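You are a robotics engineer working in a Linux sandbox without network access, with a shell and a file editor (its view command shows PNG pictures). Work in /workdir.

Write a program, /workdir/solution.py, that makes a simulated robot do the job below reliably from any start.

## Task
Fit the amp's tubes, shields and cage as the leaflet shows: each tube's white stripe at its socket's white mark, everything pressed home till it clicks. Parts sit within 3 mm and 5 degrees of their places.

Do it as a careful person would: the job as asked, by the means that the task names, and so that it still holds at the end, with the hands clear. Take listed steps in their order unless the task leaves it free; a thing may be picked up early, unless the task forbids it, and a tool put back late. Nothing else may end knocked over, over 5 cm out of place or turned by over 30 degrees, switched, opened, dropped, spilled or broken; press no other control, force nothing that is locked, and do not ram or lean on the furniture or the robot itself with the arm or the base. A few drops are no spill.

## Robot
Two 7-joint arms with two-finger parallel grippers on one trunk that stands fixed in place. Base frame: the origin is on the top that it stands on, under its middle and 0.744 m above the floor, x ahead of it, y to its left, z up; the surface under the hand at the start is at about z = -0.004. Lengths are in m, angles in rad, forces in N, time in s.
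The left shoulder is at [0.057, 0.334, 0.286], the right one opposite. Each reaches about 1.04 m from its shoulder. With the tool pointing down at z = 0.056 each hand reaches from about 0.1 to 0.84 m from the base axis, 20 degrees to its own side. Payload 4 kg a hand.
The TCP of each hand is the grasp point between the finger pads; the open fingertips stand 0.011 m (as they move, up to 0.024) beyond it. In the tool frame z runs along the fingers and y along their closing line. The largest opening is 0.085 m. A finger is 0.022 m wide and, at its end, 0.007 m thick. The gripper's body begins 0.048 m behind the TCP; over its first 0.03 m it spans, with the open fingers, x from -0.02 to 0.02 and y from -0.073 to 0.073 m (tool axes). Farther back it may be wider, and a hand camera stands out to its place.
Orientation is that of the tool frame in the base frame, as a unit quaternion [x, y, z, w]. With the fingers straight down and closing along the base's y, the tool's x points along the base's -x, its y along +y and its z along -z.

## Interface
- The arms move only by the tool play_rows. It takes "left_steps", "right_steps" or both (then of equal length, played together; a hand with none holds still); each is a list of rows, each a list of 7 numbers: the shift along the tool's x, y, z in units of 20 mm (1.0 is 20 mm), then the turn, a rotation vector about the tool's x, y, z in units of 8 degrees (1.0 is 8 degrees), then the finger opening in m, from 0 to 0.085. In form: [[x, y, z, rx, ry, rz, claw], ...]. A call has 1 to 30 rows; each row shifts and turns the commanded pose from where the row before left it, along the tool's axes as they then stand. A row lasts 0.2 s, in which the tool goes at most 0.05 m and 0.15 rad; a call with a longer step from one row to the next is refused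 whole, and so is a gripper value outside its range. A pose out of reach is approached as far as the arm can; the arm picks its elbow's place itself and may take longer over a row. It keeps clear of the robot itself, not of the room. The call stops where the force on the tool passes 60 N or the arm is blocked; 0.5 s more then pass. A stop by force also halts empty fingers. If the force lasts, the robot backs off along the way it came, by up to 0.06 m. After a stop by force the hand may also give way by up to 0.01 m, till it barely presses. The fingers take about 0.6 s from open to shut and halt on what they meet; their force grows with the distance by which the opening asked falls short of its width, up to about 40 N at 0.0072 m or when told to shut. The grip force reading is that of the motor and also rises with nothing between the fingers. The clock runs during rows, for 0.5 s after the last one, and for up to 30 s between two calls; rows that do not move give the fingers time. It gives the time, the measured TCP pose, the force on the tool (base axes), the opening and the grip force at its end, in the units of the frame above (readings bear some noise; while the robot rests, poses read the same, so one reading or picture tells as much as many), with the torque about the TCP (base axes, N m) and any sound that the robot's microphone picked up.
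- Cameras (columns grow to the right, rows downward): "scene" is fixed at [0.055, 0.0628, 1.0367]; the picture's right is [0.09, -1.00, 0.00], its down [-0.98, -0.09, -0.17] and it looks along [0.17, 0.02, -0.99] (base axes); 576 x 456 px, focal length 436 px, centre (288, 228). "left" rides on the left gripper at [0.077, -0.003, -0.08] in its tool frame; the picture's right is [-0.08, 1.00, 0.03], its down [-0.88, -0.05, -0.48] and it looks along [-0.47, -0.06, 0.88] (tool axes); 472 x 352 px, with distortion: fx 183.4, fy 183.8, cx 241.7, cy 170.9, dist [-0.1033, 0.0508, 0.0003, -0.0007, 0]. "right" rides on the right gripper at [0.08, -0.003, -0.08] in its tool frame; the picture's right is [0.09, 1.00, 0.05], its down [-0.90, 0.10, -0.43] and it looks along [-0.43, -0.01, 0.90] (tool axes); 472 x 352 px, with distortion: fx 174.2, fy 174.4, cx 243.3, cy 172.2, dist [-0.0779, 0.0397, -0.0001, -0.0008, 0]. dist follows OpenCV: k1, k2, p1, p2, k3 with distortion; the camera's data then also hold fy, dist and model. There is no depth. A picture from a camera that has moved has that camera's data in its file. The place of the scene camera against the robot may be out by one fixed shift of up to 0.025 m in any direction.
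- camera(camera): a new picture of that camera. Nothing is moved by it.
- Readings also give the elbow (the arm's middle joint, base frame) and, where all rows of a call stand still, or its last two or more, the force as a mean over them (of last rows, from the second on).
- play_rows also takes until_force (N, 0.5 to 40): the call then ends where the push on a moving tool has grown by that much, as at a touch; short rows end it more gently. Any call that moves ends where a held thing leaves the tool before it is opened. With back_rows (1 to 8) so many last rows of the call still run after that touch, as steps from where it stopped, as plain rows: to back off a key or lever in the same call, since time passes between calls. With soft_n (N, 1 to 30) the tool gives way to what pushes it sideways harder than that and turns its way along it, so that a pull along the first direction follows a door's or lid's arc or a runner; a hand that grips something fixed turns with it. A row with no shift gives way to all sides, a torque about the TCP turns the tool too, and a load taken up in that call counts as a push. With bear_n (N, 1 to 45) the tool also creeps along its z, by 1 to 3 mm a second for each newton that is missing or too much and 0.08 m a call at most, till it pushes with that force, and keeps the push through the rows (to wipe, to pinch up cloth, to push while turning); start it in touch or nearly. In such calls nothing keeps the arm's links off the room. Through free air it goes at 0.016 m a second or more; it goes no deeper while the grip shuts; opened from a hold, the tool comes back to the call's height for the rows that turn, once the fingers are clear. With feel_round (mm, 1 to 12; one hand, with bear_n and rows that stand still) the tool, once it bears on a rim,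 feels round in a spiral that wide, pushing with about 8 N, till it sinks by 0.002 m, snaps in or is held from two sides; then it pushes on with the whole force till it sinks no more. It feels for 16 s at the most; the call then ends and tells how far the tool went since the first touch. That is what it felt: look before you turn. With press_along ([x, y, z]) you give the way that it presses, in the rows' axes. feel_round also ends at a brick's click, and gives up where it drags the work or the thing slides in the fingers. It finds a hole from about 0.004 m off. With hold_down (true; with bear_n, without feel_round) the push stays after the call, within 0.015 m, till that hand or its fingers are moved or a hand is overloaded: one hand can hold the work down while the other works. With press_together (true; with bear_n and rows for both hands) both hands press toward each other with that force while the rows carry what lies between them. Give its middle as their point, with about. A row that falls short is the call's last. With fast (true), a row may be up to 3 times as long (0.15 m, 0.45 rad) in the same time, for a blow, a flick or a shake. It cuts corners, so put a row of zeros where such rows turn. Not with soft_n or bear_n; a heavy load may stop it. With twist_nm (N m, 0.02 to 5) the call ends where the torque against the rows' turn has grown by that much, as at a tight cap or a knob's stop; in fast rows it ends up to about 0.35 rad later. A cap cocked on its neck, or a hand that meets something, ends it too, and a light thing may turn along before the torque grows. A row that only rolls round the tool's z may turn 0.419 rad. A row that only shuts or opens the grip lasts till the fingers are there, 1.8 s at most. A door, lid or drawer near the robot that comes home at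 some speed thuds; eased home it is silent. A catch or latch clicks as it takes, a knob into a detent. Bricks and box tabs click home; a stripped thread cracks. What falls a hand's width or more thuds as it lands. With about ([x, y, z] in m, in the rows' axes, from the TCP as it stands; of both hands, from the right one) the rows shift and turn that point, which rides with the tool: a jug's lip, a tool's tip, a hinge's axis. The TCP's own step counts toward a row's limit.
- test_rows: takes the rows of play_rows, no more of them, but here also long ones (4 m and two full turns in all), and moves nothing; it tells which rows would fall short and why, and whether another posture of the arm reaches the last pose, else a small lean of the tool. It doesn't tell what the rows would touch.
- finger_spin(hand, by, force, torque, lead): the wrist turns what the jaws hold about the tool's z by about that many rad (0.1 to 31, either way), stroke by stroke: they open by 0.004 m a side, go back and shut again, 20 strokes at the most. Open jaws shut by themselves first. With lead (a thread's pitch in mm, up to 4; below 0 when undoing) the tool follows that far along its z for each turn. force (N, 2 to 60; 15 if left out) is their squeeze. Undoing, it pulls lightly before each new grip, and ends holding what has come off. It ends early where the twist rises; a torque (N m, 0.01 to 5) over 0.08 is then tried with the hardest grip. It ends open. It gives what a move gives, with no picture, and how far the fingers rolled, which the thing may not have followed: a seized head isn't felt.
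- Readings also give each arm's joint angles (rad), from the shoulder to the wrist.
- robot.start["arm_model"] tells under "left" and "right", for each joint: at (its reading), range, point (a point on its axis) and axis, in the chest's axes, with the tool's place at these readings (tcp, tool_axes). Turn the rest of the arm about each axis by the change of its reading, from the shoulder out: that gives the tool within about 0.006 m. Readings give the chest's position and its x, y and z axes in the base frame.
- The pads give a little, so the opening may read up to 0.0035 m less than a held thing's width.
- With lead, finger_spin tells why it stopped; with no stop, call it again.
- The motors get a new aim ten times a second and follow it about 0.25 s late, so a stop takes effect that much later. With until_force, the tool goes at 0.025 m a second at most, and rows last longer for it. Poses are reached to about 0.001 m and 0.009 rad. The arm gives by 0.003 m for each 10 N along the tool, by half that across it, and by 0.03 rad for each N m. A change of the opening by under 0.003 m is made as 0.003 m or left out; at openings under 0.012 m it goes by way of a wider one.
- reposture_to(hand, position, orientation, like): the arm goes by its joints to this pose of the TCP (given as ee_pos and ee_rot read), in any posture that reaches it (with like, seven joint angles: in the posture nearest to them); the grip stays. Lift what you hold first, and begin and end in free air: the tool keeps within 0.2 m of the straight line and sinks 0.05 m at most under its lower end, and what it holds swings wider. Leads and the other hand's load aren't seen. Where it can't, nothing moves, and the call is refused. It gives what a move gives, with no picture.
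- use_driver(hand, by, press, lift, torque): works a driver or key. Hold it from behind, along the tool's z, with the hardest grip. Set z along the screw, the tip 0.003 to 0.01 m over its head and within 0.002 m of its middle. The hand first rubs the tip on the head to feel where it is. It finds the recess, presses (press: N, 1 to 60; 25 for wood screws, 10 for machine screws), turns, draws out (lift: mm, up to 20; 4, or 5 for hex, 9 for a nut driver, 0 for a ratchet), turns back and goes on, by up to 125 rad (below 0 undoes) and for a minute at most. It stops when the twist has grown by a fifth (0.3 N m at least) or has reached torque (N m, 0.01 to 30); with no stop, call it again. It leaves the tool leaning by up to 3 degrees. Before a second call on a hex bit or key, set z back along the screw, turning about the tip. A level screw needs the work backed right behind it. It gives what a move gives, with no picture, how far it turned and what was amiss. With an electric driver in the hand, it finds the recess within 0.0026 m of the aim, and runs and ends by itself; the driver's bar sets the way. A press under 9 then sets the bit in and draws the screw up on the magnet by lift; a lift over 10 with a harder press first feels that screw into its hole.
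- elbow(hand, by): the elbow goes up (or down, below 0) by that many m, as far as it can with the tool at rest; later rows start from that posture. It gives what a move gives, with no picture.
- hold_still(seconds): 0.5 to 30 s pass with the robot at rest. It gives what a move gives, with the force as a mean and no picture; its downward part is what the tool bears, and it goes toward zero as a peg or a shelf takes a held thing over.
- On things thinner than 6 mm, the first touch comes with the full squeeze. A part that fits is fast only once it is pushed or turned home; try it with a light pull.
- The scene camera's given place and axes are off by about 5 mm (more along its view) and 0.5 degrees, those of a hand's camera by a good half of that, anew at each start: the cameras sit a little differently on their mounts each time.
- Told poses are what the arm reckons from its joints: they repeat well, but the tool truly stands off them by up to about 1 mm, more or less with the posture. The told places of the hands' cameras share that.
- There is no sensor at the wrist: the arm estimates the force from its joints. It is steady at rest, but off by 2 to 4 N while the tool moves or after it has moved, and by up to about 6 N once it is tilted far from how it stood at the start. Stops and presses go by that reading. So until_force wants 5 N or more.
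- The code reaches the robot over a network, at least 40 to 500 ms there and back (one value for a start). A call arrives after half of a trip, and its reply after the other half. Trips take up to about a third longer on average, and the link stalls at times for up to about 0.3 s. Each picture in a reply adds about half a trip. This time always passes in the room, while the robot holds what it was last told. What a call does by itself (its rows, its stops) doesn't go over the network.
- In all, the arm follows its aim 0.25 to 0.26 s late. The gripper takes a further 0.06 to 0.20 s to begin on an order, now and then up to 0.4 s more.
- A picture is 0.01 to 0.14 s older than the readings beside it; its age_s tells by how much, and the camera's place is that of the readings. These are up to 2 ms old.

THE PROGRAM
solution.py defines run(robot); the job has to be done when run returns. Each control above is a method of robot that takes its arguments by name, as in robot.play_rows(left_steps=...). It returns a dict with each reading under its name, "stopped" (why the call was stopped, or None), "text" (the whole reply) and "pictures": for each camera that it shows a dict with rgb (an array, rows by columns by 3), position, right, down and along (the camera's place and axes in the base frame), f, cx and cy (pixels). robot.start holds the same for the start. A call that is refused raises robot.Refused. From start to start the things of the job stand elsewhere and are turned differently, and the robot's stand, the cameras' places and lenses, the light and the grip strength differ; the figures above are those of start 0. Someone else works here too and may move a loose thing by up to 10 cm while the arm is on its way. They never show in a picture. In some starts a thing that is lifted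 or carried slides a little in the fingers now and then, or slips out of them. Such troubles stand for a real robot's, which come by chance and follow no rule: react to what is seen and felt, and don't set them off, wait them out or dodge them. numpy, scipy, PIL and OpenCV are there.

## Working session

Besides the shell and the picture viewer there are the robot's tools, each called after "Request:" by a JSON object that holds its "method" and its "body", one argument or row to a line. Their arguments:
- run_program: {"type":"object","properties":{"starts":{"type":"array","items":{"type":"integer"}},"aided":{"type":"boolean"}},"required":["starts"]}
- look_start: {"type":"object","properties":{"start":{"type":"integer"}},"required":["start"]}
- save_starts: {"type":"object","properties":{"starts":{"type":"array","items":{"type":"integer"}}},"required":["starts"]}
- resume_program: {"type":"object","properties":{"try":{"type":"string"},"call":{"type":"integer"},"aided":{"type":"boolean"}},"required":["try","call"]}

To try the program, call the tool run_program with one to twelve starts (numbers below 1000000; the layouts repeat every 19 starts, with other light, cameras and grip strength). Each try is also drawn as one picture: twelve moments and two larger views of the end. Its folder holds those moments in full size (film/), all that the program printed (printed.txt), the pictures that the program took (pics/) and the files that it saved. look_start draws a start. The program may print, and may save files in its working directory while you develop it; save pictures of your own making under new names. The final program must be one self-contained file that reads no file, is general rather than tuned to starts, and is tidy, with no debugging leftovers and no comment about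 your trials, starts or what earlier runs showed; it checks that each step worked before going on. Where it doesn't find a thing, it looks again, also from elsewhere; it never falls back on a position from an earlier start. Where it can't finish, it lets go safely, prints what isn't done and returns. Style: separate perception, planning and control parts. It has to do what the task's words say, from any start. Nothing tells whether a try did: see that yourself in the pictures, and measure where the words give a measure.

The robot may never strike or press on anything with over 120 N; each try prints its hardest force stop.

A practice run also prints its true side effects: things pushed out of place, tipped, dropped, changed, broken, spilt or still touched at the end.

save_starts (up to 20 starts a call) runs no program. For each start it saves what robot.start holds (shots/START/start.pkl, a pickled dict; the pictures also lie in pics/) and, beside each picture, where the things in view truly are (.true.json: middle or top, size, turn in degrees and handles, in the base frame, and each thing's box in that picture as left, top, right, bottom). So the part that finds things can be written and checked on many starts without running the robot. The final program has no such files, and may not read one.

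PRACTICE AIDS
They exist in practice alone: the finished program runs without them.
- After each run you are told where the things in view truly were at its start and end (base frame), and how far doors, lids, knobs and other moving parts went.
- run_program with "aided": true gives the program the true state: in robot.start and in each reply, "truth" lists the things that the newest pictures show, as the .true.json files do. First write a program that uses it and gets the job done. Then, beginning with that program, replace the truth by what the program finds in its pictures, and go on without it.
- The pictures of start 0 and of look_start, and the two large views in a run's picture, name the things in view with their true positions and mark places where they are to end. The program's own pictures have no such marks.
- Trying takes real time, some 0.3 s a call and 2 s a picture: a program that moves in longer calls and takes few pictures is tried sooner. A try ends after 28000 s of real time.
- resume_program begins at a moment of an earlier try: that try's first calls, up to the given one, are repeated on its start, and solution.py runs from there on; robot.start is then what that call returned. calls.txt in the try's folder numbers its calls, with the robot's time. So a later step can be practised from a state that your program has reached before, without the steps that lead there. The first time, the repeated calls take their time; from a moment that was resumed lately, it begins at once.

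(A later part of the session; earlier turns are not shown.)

```bash
cd /workdir; sed 's/TRUTH.*//' runs/032_start66/log.txt | grep -v -e ' roll ' -e checkpoint | cut -d' ' -f1,3,6- | cut -c1-170
```

```text
2 t623 examine preamp tube score=0.345 shift=[0.0001 0.0007 0.0009] ends=None 
3 t623 grasp preamp tube cost=None
4 t632 confirm preamp tube score=0.4323 like=0.6397 shift=[-0.0001 -0.0004  0.    ] 
5 t637 touch  stopped=stopped in row 10 (left hand): the force on the tool changed by as much as was asked; the commanded pose now lies on the row's line, as far along as
6 t640 shove  what=preamp tube plan=[ 0.03   -0.0016  0.    ] stopped=None force=[-1.4  1.5  7.7] went=[ 0.0291 -0.0023 -0.0003]
7 t669 examine preamp tube score=0.3851 shift=[ 0.0002 -0.0005  0.0002] ends=None 
8 t669 grasp preamp tube cost=0.6744
9 t680 confirm preamp tube score=0.4064 like=0.658 shift=[-0.0003 -0.0005  0.    ] 
10 t686 reach  hand=left stopped=None short=0.0002821 force=[-1.3  0.1  3.1]
11 t687 shut  hand=left width=0.0292 expected=0.02843 force=[-1.3  0.1  3.3]
12 t722 offer preamp tube hand=left score=0.4459 shift=[ 0.0001 -0.0005  0.0001] both=(0.4794 0) 
13 t726 offer preamp tube hand=left score=0.5513 shift=[-0.0015  0.      0.0007] both=(0.5025 0) 
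14 t734 reach  hand=right stopped=None short=0.0003929 force=[ 1.6 -0.8 -1.3]
15 t735 shut  hand=right width=0.0272 expected=0.02642 force=[ 1.8 -1.1 -0.5]
25 t780 turned preamp tube hand=right score=0.3954 shift=[-0.0013  0.0001  0.0031] both=(0.3916 0.3998) 
26 t780 inspect preamp tube hand=right foot=[-0.0032  0.      0.0707] axis=[ 0.0532  0.001  -0.9986] stripe=1.418 ev=(1.4404324 -0.018356392) at=[0.2002 0.0132 0.1495] dr
27 t780 flats  off=-0.2214 stripes=([80.4854 81.5915] [0.8646 0.9821] [0.9998 1.    ] [6 7])
28 t809 refused  hand=right a=[ 0.047  0.979 -1.36   1.679  0.614  0.586  1.443] b=[-0.0436  1.023  -0.9057  2.1808 -1.5051  0.6031 -0.1744] text=it found no way there; n
29 t832 offer preamp tube hand=right score=0.5712 shift=[ 0.0003 -0.0003  0.0015] both=(0.5611 0) 
30 t839 offer preamp tube hand=right score=0.557 shift=[-0.0003  0.0001 -0.0001] both=(0.493 0) 
31 t846 reach  hand=left stopped=None short=0.0001345 force=[-3.   0.4  3.2]
32 t848 shut  hand=left width=0.0292 expected=0.02843 force=[-2.9  0.7  3.8]
33 t868 offer preamp tube hand=left score=0.4756 shift=[-0.0007 -0.0002 -0.0012] both=(0.4273 0) 
34 t873 offer preamp tube hand=left score=0.4588 shift=[-0.0005 -0.0001  0.0003] both=(0.4069 0.4406) 
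35 t888 reach  hand=right stopped=None short=0.0001652 force=[ 0.4 -2.   0.2]
36 t890 shut  hand=right width=0.0272 expected=0.02642 force=[ 0.6 -2.2  0.2]
46 t930 turned preamp tube hand=right score=0.4407 shift=[ 0.002  -0.0003  0.0089] both=(0.4386 0) 
47 t930 inspect preamp tube hand=right foot=[0.0044 0.0003 0.0764] axis=[-0.0674 -0.0176 -0.9976] stripe=0.004616 ev=(1.428052 -0.0057667494) at=[0.2002 0.0132 0.1495] dr
48 t930 flats  off=-0.2525 stripes=([0.4954 0.091 ] [0.9157 0.9603] [0.9996 1.    ] [5 4])
49 t959 hold preamp tube hand=right slid=0 match=0.32304445 
50 t959 turned preamp tube hand=right score=0.6512 shift=[-0.0006 -0.0002  0.0011] both=(0.537 0) 
51 t959 lineup preamp tube hand=right count=2 slid=(False False) foot=[ 0.0003 -0.0004  0.0011] tilt=[-1.4525  0.2968] score=0.6512 offset=[ 0.0001 -0.0005 -0.    ] 
52 t964 hold preamp tube hand=right slid=0 match=0.46223062 
53 t968 lower  spot=[0. 0. 0.] height=0.001756 force=[0.4 0.3 2.2] click=False off=[-0.0006  0.0002  0.0018]
54 t976 event  call=play_rows heard=snap stopped=None L=(0.339 0.1607 0.2313) R=(0.3466 0.0504 0.1377)
55 t976 pressed  pushes=[ 2.  6. 10. 14. 17. 21. 23. 27. 31. 32.] click=True force=[ 0.  -2.2 32. ] over=0.002456
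57 t1016 verify preamp tube score=0.3316 shift=[0.0013 0.     0.    ] stripe=0.4147 followed=(0.3616 0.0008982) 
59 t1045 examine power tube score=0.3534 shift=[ 0.0013 -0.0014 -0.0002] ends=None 
60 t1045 grasp power tube cost=2.21
61 t1058 confirm power tube score=0.3216 like=0.7127 shift=[ 0.0003 -0.0005  0.    ] 
62 t1064 reach  hand=left stopped=None short=0.0006809 force=[-1.8  1.7  2.4]
63 t1065 shut  hand=left width=0.032 expected=0.03103 force=[-1.9  1.7  3. ]
64 t1091 offer power tube hand=left score=0.5 shift=[-0.0009  0.      0.0013] both=(0.3848 0.42) 
65 t1100 offer power tube hand=left score=0.4864 shift=[-0.0002  0.0001 -0.0002] both=(0.4483 0) 
66 t1107 reach  hand=right stopped=None short=0.0003954 force=[1.5 0.5 1.6]
67 t1109 shut  hand=right width=0.0299 expected=0.02903 force=[2.2 0.3 2.2]
77 t1150 turned power tube hand=right score=0.4809 shift=[-0.0002 -0.      0.0028] both=(0.4596 0) 
78 t1150 inspect power tube hand=right foot=[-0.0006 -0.0005  0.0882] axis=[ 0.0087  0.0118 -0.9999] stripe=1.111 ev=(1.2992157 -0.076708496) at=[ 0.2307 -0.0167  0.1486]
79 t1150 flats  off=5.293 stripes=([64.5478 63.4189] [0.8109 0.997 ] [0.878 1.   ] [2 3])
80 t1156 refused  hand=right a=[ 0.386  0.433 -0.031  2.417 -1.347  0.796  2.796] b=[ 0.7991  0.4473  0.0009  2.2841 -1.9783  0.628  -0.5127] text=it found no way there; 
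81 t1181 offer power tube hand=right score=0.482 shift=[ 0.0007 -0.     -0.0009] both=(0.4721 0) 
82 t1185 offer power tube hand=right score=0.4183 shift=[-0.0003 -0.0001  0.0006] both=(0.3843 0.4078) 
83 t1200 reach  hand=left stopped=None short=0.0006725 force=[0.3 0.1 1.7]
84 t1201 shut  hand=left width=0.0316 expected=0.03103 force=[ 0.6 -0.3  1.4]
85 t1212 refused  hand=left a=[-0.295  0.757 -0.393  1.957 -0.356  1.227 -1.166] b=[-0.2413  0.3924 -1.5203  2.3939  0.7031  0.6641  2.4867] text=it found no way there; n
86 t1236 offer power tube hand=left score=0.4615 shift=[-0.0012 -0.0007  0.0008] both=(0.4088 0.435) 
87 t1245 offer power tube hand=left score=0.4797 shift=[ 0.0002  0.     -0.0001] both=(0.3748 0.4521) 
88 t1260 reach  hand=right stopped=None short=0.0007514 force=[ 0.8 -2.   1.1]
89 t1261 shut  hand=right width=0.0296 expected=0.02903 force=[ 0.7 -0.2  1.7]
99 t1308 turned power tube hand=right score=0.4508 shift=[-0.0011 -0.0007  0.0033] both=(0.4344 0) 
100 t1308 inspect power tube hand=right foot=[ 0.0007 -0.0008  0.0887] axis=[-0.0402  0.0017 -0.9992] stripe=-0.006291 ev=(0.7060397 -0.05609557) at=[ 0.2307 -0.0167  0.1
101 t1308 flats  off=0.3566 stripes=([-0.589  -0.2875] [0.8749 0.9748] [0.6105 1.    ] [8 0])
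102 t1341 hold power tube hand=right slid=0.0024 match=0.21699858 
103 t1341 turned power tube hand=right score=0.5024 shift=[-0.005   0.0006 -0.0016] both=(0.4734 0) 
104 t1341 lineup power tube hand=right count=2 slid=(True True) foot=[-0.0037  0.0004 -0.0017] tilt=[-1.5833  0.2504] score=0.5024 offset=[ 0.     -0.0001 -0.    ] 
105 t1346 hold power tube hand=right slid=0 match=0.4411758 
106 t1349 lower  spot=[0. 0. 0.] height=0.01103 force=[-1.4 -1.   3.2] click=False off=[-0.0002  0.0011  0.011 ]
107 t1352 lower  spot=[0.0012 0.     0.    ] height=0.01113 force=[-0.9 -1.9  2.5] click=False off=[0.0005 0.0001 0.0111]
108 t1356 lower  spot=[0.0006 0.001  0.    ] height=0.01093 force=[-2.5 -2.4  3.4] click=False off=[ 0.0001 -0.0002  0.0109]
109 t1359 lower  spot=[-0.0006  0.001   0.    ] height=0.01123 force=[-0.8 -1.   2.2] click=False off=[ 0.     -0.0001  0.0112]
110 t1362 lower  spot=[-0.0012  0.      0.    ] height=0.01093 force=[-1.9 -0.3  1.6] click=False off=[-0.0001  0.0003  0.0109]
111 t1366 lower  spot=[-0.0006 -0.001   0.    ] height=0.002227 force=[0.4 0.  1.4] click=False off=[-0.0002  0.0005  0.0022]
112 t1374 event  call=play_rows heard=snap stopped=None L=(0.3546 0.055 0.2004) R=(0.3364 -0.0322 0.1485)
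113 t1374 pressed  pushes=[ 1.  5. 10. 14. 17. 21. 25. 28. 32. 34.] click=True force=[ 1.8  1.7 34.2] over=0.001927
115 t1410 verify power tube score=0.4454 shift=[-0.0001 -0.0007  0.    ] stripe=0.7816 followed=(0.4765 0.0006238) 
```

```bash
cd /workdir && ls src dev && wc -l src/* && cat dev/mk.sh && cat dev/final.py
```

```text
dev:
__pycache__
bench_0.pkl
bench_1.pkl
bench_10.pkl
bench_11.pkl
bench_12.pkl
bench_13.pkl
bench_14.pkl
bench_15.pkl
bench_16.pkl
bench_17.pkl
bench_18.pkl
bench_2.pkl
bench_20.pkl
bench_22.pkl
bench_28.pkl
bench_3.pkl
bench_4.pkl
bench_5.pkl
bench_6.pkl
bench_7.pkl
bench_8.pkl
bench_9.pkl
cal.pkl
dir.pkl
dir2.pkl
e1.py
e2.py
e3.py
exp_base.py
extra_drop.py
extra_x.py
final.py
fit.txt
fits.pkl
flats.pkl
harness.py
lg.sh
m1.py
m10.py
m11.py
m12.py
m13.py
m14.py
m15.py
m16.py
m17.py
m2.py
m3.py
m4.py
m5.py
m6.py
m7.py
m8.py
m9.py
mk.sh
mkbench.py
mont.py
names.py
plans.pkl
refs.pkl
rep.py
s1.py
s2.py
s3.py
s4.py
s5.py
sheet.py
sol.py
stripes.pkl
sur.pkl
surveys.py
t_arm.py
t_cal.py
t_dir.py
t_dir2.py
t_ex.py
t_ex2.py
t_fit.py
t_flip.py
t_follow.py
t_hover.py
t_job_old.py
t_leaf.py
t_load.py
t_load2.py
t_meet.py
t_offer.py
t_pick.py
t_rate.py
t_ref.py
t_show.py
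t_sing.py
t_slide.py
t_spot.py
t_stand.py
t_stripe.py
t_stripe2.py
t_stripe3.py
t_stripe4.py
t_stripe5.py
t_sur.py
t_watch.py
t_yaw.py
util.py
yaw.pkl

src:
a_head.py
b_kit.py
c_view.py
cc_edges.py
d_amp.py
e_parts.py
f_bench.py
g_held.py
m_arm.py
n_world.py
p_grasp.py
q_shove.py
r_body.py
s_scout.py
t_hands.py
u_job.py
   145 src/a_head.py
   140 src/b_kit.py
   150 src/c_view.py
   158 src/cc_edges.py
   105 src/d_amp.py
   207 src/e_parts.py
   329 src/f_bench.py
   132 src/g_held.py
   106 src/m_arm.py
   279 src/n_world.py
   270 src/p_grasp.py
   125 src/q_shove.py
   141 src/r_body.py
   187 src/s_scout.py
   379 src/t_hands.py
    86 src/u_job.py
  2939 total
#!/bin/bash
# dev build: dev/sol.py = all sources; solution.py = harness. optional arg: checkpoint to resume from
cd /workdir; for f in src/*.py; do cat $f; echo; echo; done > dev/sol.py; python3 -m py_compile dev/sol.py
if [ -n "$1" ]; then sed "s|^RESUME=None|RESUME='/workdir/$1'|" dev/harness.py > solution.py; else cp dev/harness.py solution.py; fi
import glob,re,subprocess,sys
out=[]
for f in sorted(glob.glob('/workdir/src/*.py')):
    out.append(''.join(l for l in open(f) if not l.rstrip().endswith('# DEV')).rstrip('\n')+'\n')
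s='\n\n'.join(out).replace('DEBUG.get("hardest", 44)','44')
assert 'DEBUG' not in s and 'note(' not in s and 'checkpoint' not in s
p=sys.argv[1] if len(sys.argv)>1 else '/workdir/solution.py'
open(p,'w').write(s); compile(s,p,'exec')
print(len(s.splitlines()),'lines; long:',[i+1 for i,l in enumerate(s.splitlines()) if len(l)>120])
subprocess.run(['python3','/workdir/dev/names.py',p])
```

```bash
cd /workdir && python3 dev/final.py && cat src/a_head.py src/b_kit.py
```

```text
undefined {}
unused {}
long [1053, 1191]
2922 lines; long: [199, 1053, 1081, 1131, 1191, 1971, 2014, 2147]
"""Fits a tube amp's tubes, shields and cage with two arms.

A part that lies on the bench is lifted by one hand and passed to the other, which takes it by
its top. The free hand's camera then measures how it is held, and the part is lowered onto its
seat and pressed home.

Sections: geometry, the kit, perception, planning, control, the job.
"""
from contextlib import suppress
from copy import copy
from dataclasses import dataclass, field, replace
from functools import cached_property, lru_cache, partial
from itertools import chain, islice, takewhile

import cv2
import numpy as np
from scipy import ndimage
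from scipy.linalg import expm
from scipy.optimize import least_squares
from scipy.spatial.transform import Rotation

# ======================================================================================
# Geometry
# ======================================================================================

EX, EY, EZ = np.eye(3)
DOWN = np.diag([-1.0, 1.0, -1.0])
HANDS = ("left", "right")
DEBUG = {}  # DEV
note = checkpoint = lambda *a, **k: None  # DEV


def other(hand):
    return "right" if hand == "left" else "left"


def unit(v):
    v = np.asarray(v, float)
    return v / (np.linalg.norm(v, axis=-1, keepdims=True) + 1e-12)


def turn(rotvec):
    return Rotation.from_rotvec(rotvec).as_matrix()


def rotvec(matrix):
    return Rotation.from_matrix(matrix).as_rotvec()


def wrap(angle):
    return (angle + np.pi) % (2 * np.pi) - np.pi


def heading(angle):
    angle = np.asarray(angle, float)
    return np.stack([np.cos(angle), np.sin(angle), np.zeros_like(angle)], -1)


def pose(position=(0, 0, 0), axes=np.eye(3)):
    matrix = np.eye(4)
    matrix[:3, :3], matrix[:3, 3] = axes, position
    return matrix


def spin(angle):
    return pose(axes=turn(EZ * angle))


def inverse(matrix):
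    return pose(-matrix[:3, :3].T @ matrix[:3, 3], matrix[:3, :3].T)


def carry(matrix, points):
    return np.asarray(points, float) @ matrix[:3, :3].T + matrix[:3, 3]


def axes_from(z, x_hint):
    """Axes with the given z, and x as near to the hint as can be."""
    z = unit(z)
    y = np.cross(z, x_hint)
    if np.linalg.norm(y) < 1e-6:
        y = np.cross(z, np.roll(x_hint, 1))
    y = unit(y)
    return np.column_stack([np.cross(y, z), y, z])


def on_level(motion, point):
    """The share of a motion, as it moves a point, that goes along the bench."""
    axes = turn(EZ * rotvec(motion[:3, :3]))
    return pose((carry(motion, point) - axes @ point) * [1, 1, 0], axes)


def grid(*ticks):
    return np.stack(np.meshgrid(*ticks, indexing="ij"), -1).reshape(-1, len(ticks))


def interpolate(start, end, step, swing):
    """Evenly spaced poses after `start` up to `end`, at most a step and a swing apart."""
    shift, twist = end[:3, 3] - start[:3, 3], rotvec(start[:3, :3].T @ end[:3, :3])
    count = max(1, int(np.ceil(max(np.linalg.norm(shift) / step, np.linalg.norm(twist) / swing))))
    return [pose(start[:3, 3] + shift * share, start[:3, :3] @ turn(twist * share))
            for share in np.arange(1, count + 1) / count]


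def angles_to(degrees, step):
    return np.radians(np.arange(0, degrees, step))


def bearing(azimuth, elevation):
    return np.cos(elevation) * heading(azimuth) + np.sin(elevation) * EZ


@dataclass
class Solid:
    """A box, or a cylinder along its z, given by its middle's pose and its half sizes."""
    frame: np.ndarray
    half: np.ndarray
    is_round: bool = False

    def distance(self, points):
        local = (points - self.frame[:3, 3]) @ self.frame[:3, :3]
        if self.is_round:
            over = np.stack([np.hypot(local[..., 0], local[..., 1]) - self.half[0],
                             np.abs(local[..., 2]) - self.half[2]], -1)
        else:
            over = np.abs(local) - self.half
        return np.sqrt((np.maximum(over, 0) ** 2).sum(-1)) + np.minimum(over.max(-1), 0)

    def hides(self, eye, points):
        """Whether the lines from the eye to the points pass through the solid."""
        start = carry(inverse(self.frame), eye)
        run = carry(inverse(self.frame), points) - start + 1e-12
        ends = np.stack([(-self.half - start) / run, (self.half - start) / run])
        enter, leave = ends.min(0).max(-1), ends.max(0).min(-1)
        if self.is_round:
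            square = (run[..., :2] ** 2).sum(-1)
            middle = -(run[..., :2] @ start[:2]) / square
            chord = np.sqrt(np.maximum(middle ** 2 - (start[:2] @ start[:2] - self.half[0] ** 2) / square, 0))
            enter, leave = np.maximum(enter, middle - chord), np.minimum(leave, middle + chord)
        return np.maximum(enter, 0) < np.minimum(leave, 1)


def block(frame, low, high, is_round=False):
    low, high = np.asarray(low, float), np.asarray(high, float)
    return Solid(frame @ pose((low + high) / 2), (high - low) / 2, is_round)
# ======================================================================================
# The kit. Sizes are nominal; one common scale is measured on the amp.
# ======================================================================================

# The amp's frame lies on the bench under its row of sockets: x to its back, y to its left.
# The sockets' marks face its front.
SOCKET_Y = np.array([0.108, 0.045, -0.035, -0.095])
SOCKET_TOP, SOCKET_RADIUS, PIN_CIRCLE = 0.0754, 0.0155, 0.0088
CHASSIS = np.array([(-0.05, -0.15, 0.009), (0.12, 0.15, 0.062)])
TRANSFORMERS = np.array([(0.045, -0.125, 0.062), (0.115, 0.125, 0.13)])
CONTROLS = np.array([(-0.066, -0.135, 0.018), (-0.05, 0.05, 0.052)])
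PLATE = np.array([(-0.023, -0.119, 0.062), (0.023, -0.011, 0.066)])

HOLDER = np.array([(-0.119, -0.0245, 0.003), (0.119, 0.0245, 0.022)])
HOLDER_PAD = np.array([(-0.12, -0.03, 0.0), (0.12, 0.03, 0.003)])
HOLDER_HOLES = grid((-0.09, -0.03, 0.03, 0.09), [0], [0.01])
PAGE_WIDTH, PAGE_HEIGHT, PAGE_LEAN = 0.412, 0.3, np.radians(30)

PINS, LABEL, BASE_TOP = 0.012, (0.0185, 0.0235), 0.033
STRIPE_WIDTH, FACET = 0.0048, np.radians(18)
FLATS = np.arange(FACET / 2, 2 * np.pi, FACET)
LOWER_DISC, UPPER_DISC_FROM_TOP = 0.0405, 0.015
CAGE_BAR = 0.0585


@dataclass
class Amp:
    frame: np.ndarray
    scale: float

    @property
    def bench(self):
        return self.frame[2, 3]

    def point(self, local):
        return carry(self.frame, self.scale * np.asarray(local, float))

    def socket(self, index):
        return self.point([0, SOCKET_Y[index], SOCKET_TOP])

    def is_under(self, places):
        local = carry(inverse(self.frame), places)[..., :2] / self.scale
        return ((local > CHASSIS[0, :2]) & (local < CHASSIS[1, :2])).all(-1)

    def floor(self, place):
        """The height of what a thing rests on at a place: the chassis or the bench."""
        return self.bench + self.is_under(place) * self.scale * CHASSIS[1, 2]

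    def nudged(self, change):
        """Shifted by x, y, z, turned about the vertical and scaled."""
        return Amp(pose(change[:3]) @ self.frame @ spin(change[3]), self.scale + change[4])

    def solids(self):
        return [block(self.frame, *self.scale * box) for box in (CHASSIS * [(1, 1, 0), (1, 1, 1)], TRANSFORMERS, CONTROLS)]


@dataclass(frozen=True)
class Kind:
    """A sort of part. Its frame lies at its foot, with z toward its top; seated, it has the amp's axes.

    If it goes down to within `lead_in` of its seat without a push, it has found its way in.
    """
    name: str
    length: float
    radius: float
    top_radius: float
    base_tone: tuple = ()
    half_width: float = 0.0
    lead_in: float = 0.0045

    @property
    def is_tube(self):
        return bool(self.base_tone)

    @property
    def anchor(self):
        """The height of its most telling spot."""
        return (PINS + BASE_TOP) / 2 if self.is_tube else self.length / 2


PREAMP = Kind("preamp tube", 0.0715, 0.0142, 0.0132, (0.92, 0.58, 0.33))
POWER = Kind("power tube", 0.0895, 0.0155, 0.0145, (0.3, 0.3, 0.3))
RECTIFIER = Kind("rectifier", 0.0965, 0.016, 0.0151, (1.1, 0.32, 0.3))
SHIELD = Kind("shield", 0.077, 0.0185, 0.0185, lead_in=0.0055)
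CAGE = Kind("cage", 0.106, 0.0265, 0.0265, half_width=0.058, lead_in=0.0036)
TUBES = (PREAMP, POWER, RECTIFIER)

# The leaflet's steps: each part and where its foot sits in the amp's frame.
STEPS = [(kind, (0, y, SOCKET_TOP - PINS)) for kind, y in zip((PREAMP, PREAMP, POWER, RECTIFIER), SOCKET_Y)]
STEPS += [(SHIELD, (0, y, CHASSIS[1, 2])) for y in SOCKET_Y[:2]]
STEPS += [(CAGE, (0, SOCKET_Y[2:].mean(), CHASSIS[1, 2]))]


@dataclass(eq=False)
class Part:
    kind: Kind
    scale: float
    frame: np.ndarray
    score: float = 0.0

    @property
    def length(self):
        return self.kind.length * self.scale

    @property
    def radius(self):
        return self.kind.radius * self.scale

    @property
    def axis(self):
        return self.frame[:3, 2]

    @property
    def is_standing(self):
        return self.axis[2] > 0.9

    @property
    def middle(self):
        return carry(self.frame, EZ * self.length / 2)

    @property
    def corners(self):
        side = max(self.radius, self.kind.half_width * self.scale)
        return np.array([(-self.radius, -side, 0), (self.radius, side, self.length)])

    def point(self, local):
        return carry(self.frame, self.scale * np.asarray(local, float))

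    def moved(self, matrix):
        return replace(self, frame=matrix @ self.frame)

    def flipped(self):
        """Turned end for end about its anchor."""
        return replace(self, frame=self.frame @ pose(EZ * 2 * self.scale * self.kind.anchor, turn(EX * np.pi)))

    def spun(self, angle):
        return replace(self, frame=self.frame @ spin(angle))

    def solid(self):
        return block(self.frame, *self.corners, self.kind is not CAGE)
```

```bash
cd /workdir && cat src/t_hands.py
```

```text
# ======================================================================================
# Control: handling the parts
# ======================================================================================

EASY_GRASP = 2.5
SLIDE, SAFE_ROLL = 0.001, np.radians(4.5)
SPOTS = np.vstack([np.zeros(3), 0.0012 * heading(angles_to(360, 60)),
                   np.zeros(3), 0.0023 * heading(angles_to(360, 36))])


class Handler:
    """Picks, passes and seats one part at a time.

    `held` is given in the tool frame of `hand`; `sight` is that hand's view of it when it was last measured.
    `has_slid` tells if it slid since it was inspected. After `patience` more setbacks it is put down and taken anew.
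    """

    def __init__(self, body, scout):
        self.body, self.scout = body, scout
        self.hand = self.held = self.sight = None
        self.holder_shift, self.has_slid, self.patience = np.zeros(3), False, 0

    def hold(self, hand, part):
        if hand != self.hand:
            self.sight, self.patience = None, 5 if hand and is_top_hold(part) else 3
        self.hand, self.held = hand, part
        self.body.loads = {name: part_balls(part) if name == hand else NO_BALLS for name in HANDS}

    def let_go(self, play):
        """Opens the holding hand a little and draws it back along its fingers."""
        body, hand = self.body, self.hand
        body.grip(hand, body.width(hand) + play)
        self.hold(None, None)
        body.back_off(hand)

    def reach_in(self, hand, grasp):
        """Moves the open jaws from the approach round a thing and shuts them; backs out if that fails."""
        body = self.body
        stopped = (body.glide(hand, grasp.approach)
                   or body.glide(hand, grasp.tool @ pose(EZ * -0.05))
                   or body.glide(hand, grasp.tool, 0.004, until_force=9))
        short = -(inverse(grasp.tool) @ body.tool(hand))[2, 3]
        note("reach", hand=hand, stopped=stopped, short=short, force=body.force(hand))  # DEV
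        if not stopped or short < 0.005:
            width = body.grip(hand, 0)
            note("shut", hand=hand, width=width, expected=grasp.width, force=body.force(hand))  # DEV
            if max(grasp.width - 0.0045, EMPTY) < width < grasp.width + 0.004:
                return
        body.grip(hand, grasp.opening)
        body.glide(hand, grasp.approach, 0.012)
        raise Setback(f"the {hand} hand did not get its grip")

    # ---- from the bench

    def grasp_for(self, part):
        return plan_grasp(grasps_of(part), self.body.stances(hands_for(part.middle)), self.scout.solids(part, 0))

    def go_to(self, grasp):
        self.scout.park(other(grasp.hand))
        self.body.grip(grasp.hand, grasp.opening)
        self.scout.travel(grasp.hand, grasp.approach, grasp.posture)

    def pick(self, kind):
        """Lifts the handiest loose part of a kind, after making room round it if need be."""
        body, scout = self.body, self.scout
        choices = {part: self.grasp_for(part) for part in scout.bench.loose if part.kind is kind}
        if not choices:
            raise Setback(f"no {kind.name} is in sight")
        part = min(choices, key=lambda p: (choices[p].cost if choices[p] else 9) - 3 * p.score)
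        for shoves in range(5):
            scout.examine(part)
            grasp = self.grasp_for(part)
            note("grasp", grasp=grasp, cost=grasp and grasp.cost, bench=scout.bench, part=part)  # DEV
            if grasp is not None and grasp.cost < EASY_GRASP + 0.4 * shoves:
                break
            shove = plan_shove(part, scout.bench, body.stances(hands_for(part.middle)), self.holder_shift)
            if shove is None:
                break
            self.shove(shove)
            grasp = None
        if grasp is None:
            raise Setback(f"there is no room to grasp the {kind.name}")
        self.go_to(grasp)
        scout.confirm(part, grasp.hand)
        self.reach_in(grasp.hand, grasp)
        scout.bench.loose.remove(part)
        self.hold(grasp.hand, part.moved(inverse(body.aims[grasp.hand])))
        if stopped := body.glide(grasp.hand, pose(EZ * scout.bench.headroom(part)) @ grasp.tool, 0.012):
            raise Setback(f"lifting the {kind.name} was stopped: {stopped}")

    def shove(self, shove):
        """Slides the holder in the jaws, or a part under the fingertips."""
        body, bench, grasp, hand = self.body, self.scout.bench, shove.grasp, shove.grasp.hand
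        self.go_to(grasp)
        if shove.part is None:
            self.reach_in(hand, grasp)
        else:
            self.scout.confirm(shove.part, hand)
            body.glide(hand, pose(EZ * 0.012) @ grasp.tool, 0.012)
            touched = body.glide(hand, pose(EZ * -0.012) @ grasp.tool, 0.002, until_force=6)
            note("touch", stopped=touched, height=body.tool(hand)[2, 3] - grasp.tool[2, 3], force=body.force(hand))  # DEV
            if not touched:
                body.back_off(hand)
                raise Setback(f"the fingertips missed the {shove.part.kind.name}")
            body.shift(hand, EZ * -0.003)
        start, aim = body.tool(hand), body.aims[hand]
        stations = [aim] + [motion @ aim for motion in shove.motions]
        stopped = (  # DEV
        body.play(hand, [step for a, b in zip(stations, stations[1:]) for step in interpolate(a, b, 0.004, 0.05)],
                  until_force=22)
        )  # DEV
        motion = on_level(body.tool(hand) @ inverse(start), start[:3, 3])
        note("shove", what=shove.part and shove.part.kind.name, plan=shove.shift, stopped=stopped, force=body.force(hand), went=body.tool(hand)[:3, 3] - start[:3, 3], views=[body.picture(hand)])  # DEV
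        if shove.part is None:
            body.grip(hand, grasp.opening)
            self.holder_shift += carry(motion, bench.holder[:3, 3]) - bench.holder[:3, 3] + rotvec(motion[:3, :3])
            bench.move_holder(motion)
        else:
            body.shift(hand, EZ * 0.018, 0.004)
            shove.part.frame = motion @ shove.part.frame
        body.back_off(hand)

    # ---- between the hands

    def hand_over(self):
        """Passes the held part to the other hand, which takes it by its free end."""
        body, scout, giver, taker = self.body, self.scout, self.hand, other(self.hand)
        self.sight = None
        scout.park(taker)
        body.grip(taker, OPEN)
        offers = partial(plan_handovers, self.held, body.stance(giver), body.stance(taker), scout.solids(),
                         scout.bench.amp.bench)
        if (offer := body.choose(chain(offers((0.07, -0.07)), offers((0,))))) is None:
            raise Setback("the hands find no place to meet")
        scout.travel(giver, *offer)
        part = self.held.moved(body.tool(giver))
        way_in = receiving_grasps(part, body.tool(giver))[0].tool[:3, 2]
        round_axis = axes_from(-way_in, body.tool(giver)[:3, 2]) * (0.24 if part.kind is CAGE else 0.17)
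        views = []
        for sign in (1, -1):
            bearings = np.radians(grid((35, 50, 65), (60 * sign, 90 * sign, 30 * sign)))
            views += scout.look(taker, part.middle, [round_axis @ bearing(around, up) for up, around in bearings])
        self.refit_held(views + [body.picture(giver)])
        part = self.held.moved(body.tool(giver))
        grasp = plan_receipt(part, body.stance(giver), body.stance(taker), scout.solids())
        if grasp is None:
            raise Setback(f"the {taker} hand can't get at the {part.kind.name}")
        scout.travel(taker, grasp.approach, grasp.posture)
        self.refit_held(views + [body.picture(hand) for hand in HANDS])
        offered = self.held.moved(body.tool(giver))
        body.grip(taker, grasp.opening)
        self.reach_in(taker, grasp.moved(offered.frame @ inverse(part.frame)))
        self.let_go(0.018)
        self.hold(taker, offered.moved(inverse(body.aims[taker])))
        scout.park(giver)

    def regrip(self):
        """Takes the held tube anew, by its flats, while the other hand holds it."""
        self.hand_over()
        self.hand_over()
        self.inspect()

    def refit_held(self, views, least=SEEN_HELD):
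        """Measures anew how the part is held. Gives the views in the holding hand's frame."""
        raw = views  # DEV
        before, views = self.held, [view.seen_from(self.hand) for view in views]
        found = find_held(before, views)
        note("offer" if least == SEEN_HELD else "turned", hand=self.hand, part=self.held, found=found, views=raw, score=found.score, shift=found.middle - self.held.middle, both=DEBUG["held"])  # DEV
        if found.score < least:
            raise Setback(f"the {found.kind.name} is not seen in the hand")
        self.hold(self.hand, found)
        if found.axis @ before.axis < 0.9:
            raise Setback(f"the {found.kind.name} has swung round in the fingers")
        return views

    def inspect(self):
        """Turns the held part before the other hand's camera to measure how it is held.

        Tells if it can be trusted to keep its turn between the pads.
        """
        body, scout, hand, watcher = self.body, self.scout, self.hand, other(self.hand)
        kind = self.held.kind
        scout.park(watcher)
        body.grip(watcher, OPEN)
        showing = body.choose(plan_showings(self.held, body.stance(hand), body.stance(watcher), scout.solids(),
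                                            scout.bench.amp.bench))
        if showing is None:
            raise Setback(f"there is no room to look at the {kind.name}")
        (tool, posture), viewpoint = showing
        scout.travel(hand, tool, posture)
        scout.travel(watcher, *viewpoint)
        sight, views = body.picture(hand).seen_from(hand), []
        for angle in angles_to(360, 40 if kind.is_tube else 60):
            body.roll(hand, tool, posture, -np.copysign(angle, posture[6]))
            views.append(body.picture(watcher))
        views = self.refit_held(views, FOUND)
        stripe = stripe_angle(self.held, [steadied(self.held, view) for view in views]) if kind.is_tube else 0.0
        note("inspect", hand=hand, part=self.held, foot=self.held.frame[:3, 3], axis=self.held.axis, stripe=stripe, ev=DEBUG.get("stripe"), at=tool[:3, 3], drift=np.abs(body.posture(hand) - posture)[:6].max())  # DEV
        if stripe is None:
            raise Setback(f"the stripe of the {kind.name} is not seen")
        found = fit_part(self.held, [slide(EZ * 0.004)], views + [sight] * 2, (), (1.0, 0.5, 0.25)).spun(stripe)
        may_roll = off_flats(found) if kind.is_tube else 0.0
        note("flats", off=np.degrees(may_roll), stripes=DEBUG.get("stripes")) if kind.is_tube else None  # DEV
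        self.hold(hand, found.spun(np.clip(may_roll, -SAFE_ROLL, SAFE_ROLL) / 2))
        self.sight, self.has_slid = sight, False
        scout.park(watcher)
        return abs(may_roll) < SAFE_ROLL

    def slid(self, view):
        slid = slid_by(self.held, self.sight, view.seen_from(self.hand))  # DEV
        note("hold", part=self.held, hand=self.hand, views=[view], slid=slid, match=DEBUG["slid"].max())  # DEV
        return slid_by(self.held, self.sight, view.seen_from(self.hand))

    def check_hold(self):
        """Makes sure that the part is still held as it was measured."""
        if abs(self.slid(self.body.picture(self.hand))) > SLIDE or self.body.width(self.hand) < self.held.radius:
            self.has_slid = True
            raise Setback(f"the {self.held.kind.name} has slid in the fingers")

    # ---- onto the amp

    def hover(self, seat):
        """Brings the held part over its seat. Gives the tool pose that seats it."""
        body, scout, hand, kind = self.body, self.scout, self.hand, seat.kind
        turns = angles_to(360, {SHIELD: 30, CAGE: 180}.get(kind, 360))
        rise = max(scout.bench.headroom(seat), 0.09)
        placing = plan_placing(self.held, [seat.frame @ spin(angle) for angle in turns], rise,
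                               body.mover(hand, scout.solids()))
        if placing is None:
            raise Setback(f"the {hand} arm can't reach the seat of the {kind.name}")
        tool, posture = placing
        scout.travel(hand, pose(EZ * rise) @ tool, posture)
        return tool

    def line_up(self, tool):
        """Has the other hand's camera look once more at a part that hangs above a tool pose. Gives the pose put right.

        The earlier measure is the finer one, and stands unless the part has slid since.
        """
        body, bench, hand, before = self.body, self.scout.bench, self.hand, self.held
        rise, goal = pose(EZ * (body.aims[hand][2, 3] - tool[2, 3])), tool @ before.frame
        views = self.scout.look_at_load(other(hand), before.moved(body.tool(hand)), body.stance(hand).sweep_to(tool))
        own = body.picture(hand)
        self.has_slid |= self.sight is None or abs(self.slid(own)) > SLIDE
        raw, was = views + [own], self.has_slid  # DEV
        self.sight = self.refit_held(views + [own], FOUND)[-1]
        self.has_slid |= len(views) > 0 and np.linalg.norm(self.held.frame[:2, 3] - before.frame[:2, 3]) > 0.003
        note("lineup", hand=hand, part=before, found=self.held, views=raw, count=len(views), slid=(was, self.has_slid), foot=self.held.frame[:3, 3] - before.frame[:3, 3], tilt=np.degrees(self.held.axis - before.axis)[:2], score=self.held.score, offset=socket_offset(own, bench.amp, len(bench.seated)), goal=Part(before.kind, 1, goal), bench=bench)  # DEV
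        if not self.has_slid:
            self.hold(hand, before)
            goal = pose(socket_offset(own, bench.amp, len(bench.seated))) @ goal
        tool = goal @ inverse(self.held.frame)
        body.glide(hand, rise @ tool)
        body.has_clicked = False
        return tool

    def insert(self, seat):
        """Lowers the held part onto its seat, presses it home and lets go."""
        body, scout, hand, kind = self.body, self.scout, self.hand, seat.kind
        tool = self.line_up(self.hover(seat))
        above, held = body.aims[hand], self.held
        try:
            body.glide(hand, pose(EZ * 0.018) @ tool, 0.005, until_force=7)
            self.check_hold()
            if (tool := self.lower(tool)) is None:
                self.check_hold()
                scout.is_amp_in_doubt = True
                raise Setback(f"the {kind.name} does not go onto its seat")
            force = self.press(hand, tool[2, 3] - 0.0025, 44)
            if not body.has_clicked:
                height = body.tool(hand)[2, 3] - tool[2, 3] - self.slid(body.picture(hand))
                if force < 10 or height > kind.lead_in + 0.002:
                    scout.is_amp_in_doubt = True
                    raise Setback(f"the {kind.name} has missed its seat")
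        except Setback:
            if not body.has_clicked:
                body.glide(hand, above, 0.01)
                raise
        regrasp = Grasp(body.aims[hand], body.width(hand) + 0.009, body.width(hand))
        self.let_go(0.009)
        if not body.has_clicked:
            self.press_top(hand, seat)
        if not body.has_clicked:
            body.grip(hand, regrasp.opening)
            self.reach_in(hand, regrasp)
            self.hold(hand, held)
            body.glide(hand, above, 0.01)
            raise Setback(f"the {kind.name} did not click home")
        scout.bench.seated.append(seat)
        scout.has_part_fallen = False

    def lower(self, tool):
        """Feels the way down to a tool pose, trying spots round it. Gives the pose where the part went in, or None."""
        body, hand, kind = self.body, self.hand, self.held.kind
        limit = kind.lead_in
        for spot in SPOTS:
            aim = pose(spot) @ tool
            body.glide(hand, pose(EZ * (body.aims[hand][2, 3] - tool[2, 3])) @ aim)
            body.glide(hand, pose(EZ * -0.002) @ aim, 0.003, until_force=7)
            height = body.tool(hand)[2, 3] - tool[2, 3]
            note("lower", spot=spot, height=height, force=body.force(hand), click=body.has_clicked, off=body.tool(hand)[:3, 3] - aim[:3, 3])  # DEV
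            if body.has_clicked or height < limit:
                return aim
            if height > 0.025:
                self.patience -= 2
                break
            limit = np.clip(height - 0.0025, limit, kind.lead_in + 0.002)
            body.glide(hand, pose(EZ * (height + 0.004)) @ aim)
        return None

    def press(self, hand, lowest, hardest):
        """Pushes down harder step by step, giving way sideways, until something clicks.

        Then eases off, and gives the hardest push.
        """
        body, pushes = self.body, []
        while len(pushes) < 16:
            force = body.force(hand)
            pushes.append(force[2])
            if body.has_clicked or force[2] > hardest or body.tool(hand)[2, 3] < lowest:
                break
            body.shift(hand, 0.00012 * force * [1, 1, 0] - 0.002 * EZ)
        note("pressed", pushes=np.round(pushes), click=body.has_clicked, force=force, over=body.tool(hand)[2, 3] - lowest)  # DEV
        body.shift(hand, EZ * max(body.tool(hand)[2, 3] - body.aims[hand][2, 3], 0))
        return max(pushes)

    def press_top(self, hand, seat):
        """Presses a part that stands loose on its seat with the fingertips, which can't slip on it."""
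        body = self.body
        opening = 2 * seat.kind.top_radius * seat.scale - 0.021
        top = seat.point(EZ * seat.kind.length) + EZ * fingertip(opening)
        tool = pose(top, axes_from(-EZ, body.tool(hand)[:3, 0]))
        body.grip(hand, opening)
        body.glide(hand, pose(EZ * 0.02) @ tool)
        if body.glide(hand, pose(EZ * -0.008) @ tool, 0.003, until_force=7):
            self.press(hand, top[2] - 0.006, 48)
        body.back_off(hand)

    def put_down(self):
        """Sets the held part down where there is room."""
        body, scout, hand = self.body, self.scout, self.hand
        scout.park(other(hand))
        place = body.choose(plan_put_downs(self.held, scout.bench, body.stance(hand), body.stance(other(hand))))
        if place is None:
            raise Setback(f"there is no room to put the {self.held.kind.name} down")
        tool, posture = place
        note("putdown", hand=hand, at=self.held.moved(tool).middle)  # DEV
        scout.travel(hand, pose(EZ * 0.07) @ tool, posture)
        if not scout.bench.in_holder(self.held.moved(tool)):
            body.glide(hand, pose(EZ * -0.008) @ tool, 0.003, until_force=6)
        else:
            self.stand_in_holder(tool)
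        scout.bench.loose.append(self.held.moved(tool))
        self.let_go(0.014)
        body.grip(hand, OPEN)

    def stand_in_holder(self, tool):
        """Lowers the held tube until its pins are in the hole; on the hole's rim it would topple."""
        body, hand = self.body, self.hand
        tool, above = self.line_up(tool), body.aims[hand]
        if self.lower(tool) is None:
            body.glide(hand, above, 0.01)
            raise Setback(f"the {self.held.kind.name} does not go into the holder")

    def recover(self):
        """After a setback: finds out if the part is still held, and opens the hands that are empty."""
        body = self.body
        self.patience -= 1
        if self.hand is not None and body.grip(self.hand, 0) < EMPTY:
            print(f"The {self.held.kind.name} has slipped out of the {self.hand} hand.")
            self.hold(None, None)
            self.scout.has_part_fallen = True
        if self.hand is None:
            self.scout.is_surveyed = False
        for hand in HANDS:
            if hand != self.hand:
                with suppress(Setback):
                    self.scout.park(hand)
                    body.grip(hand, OPEN)
```

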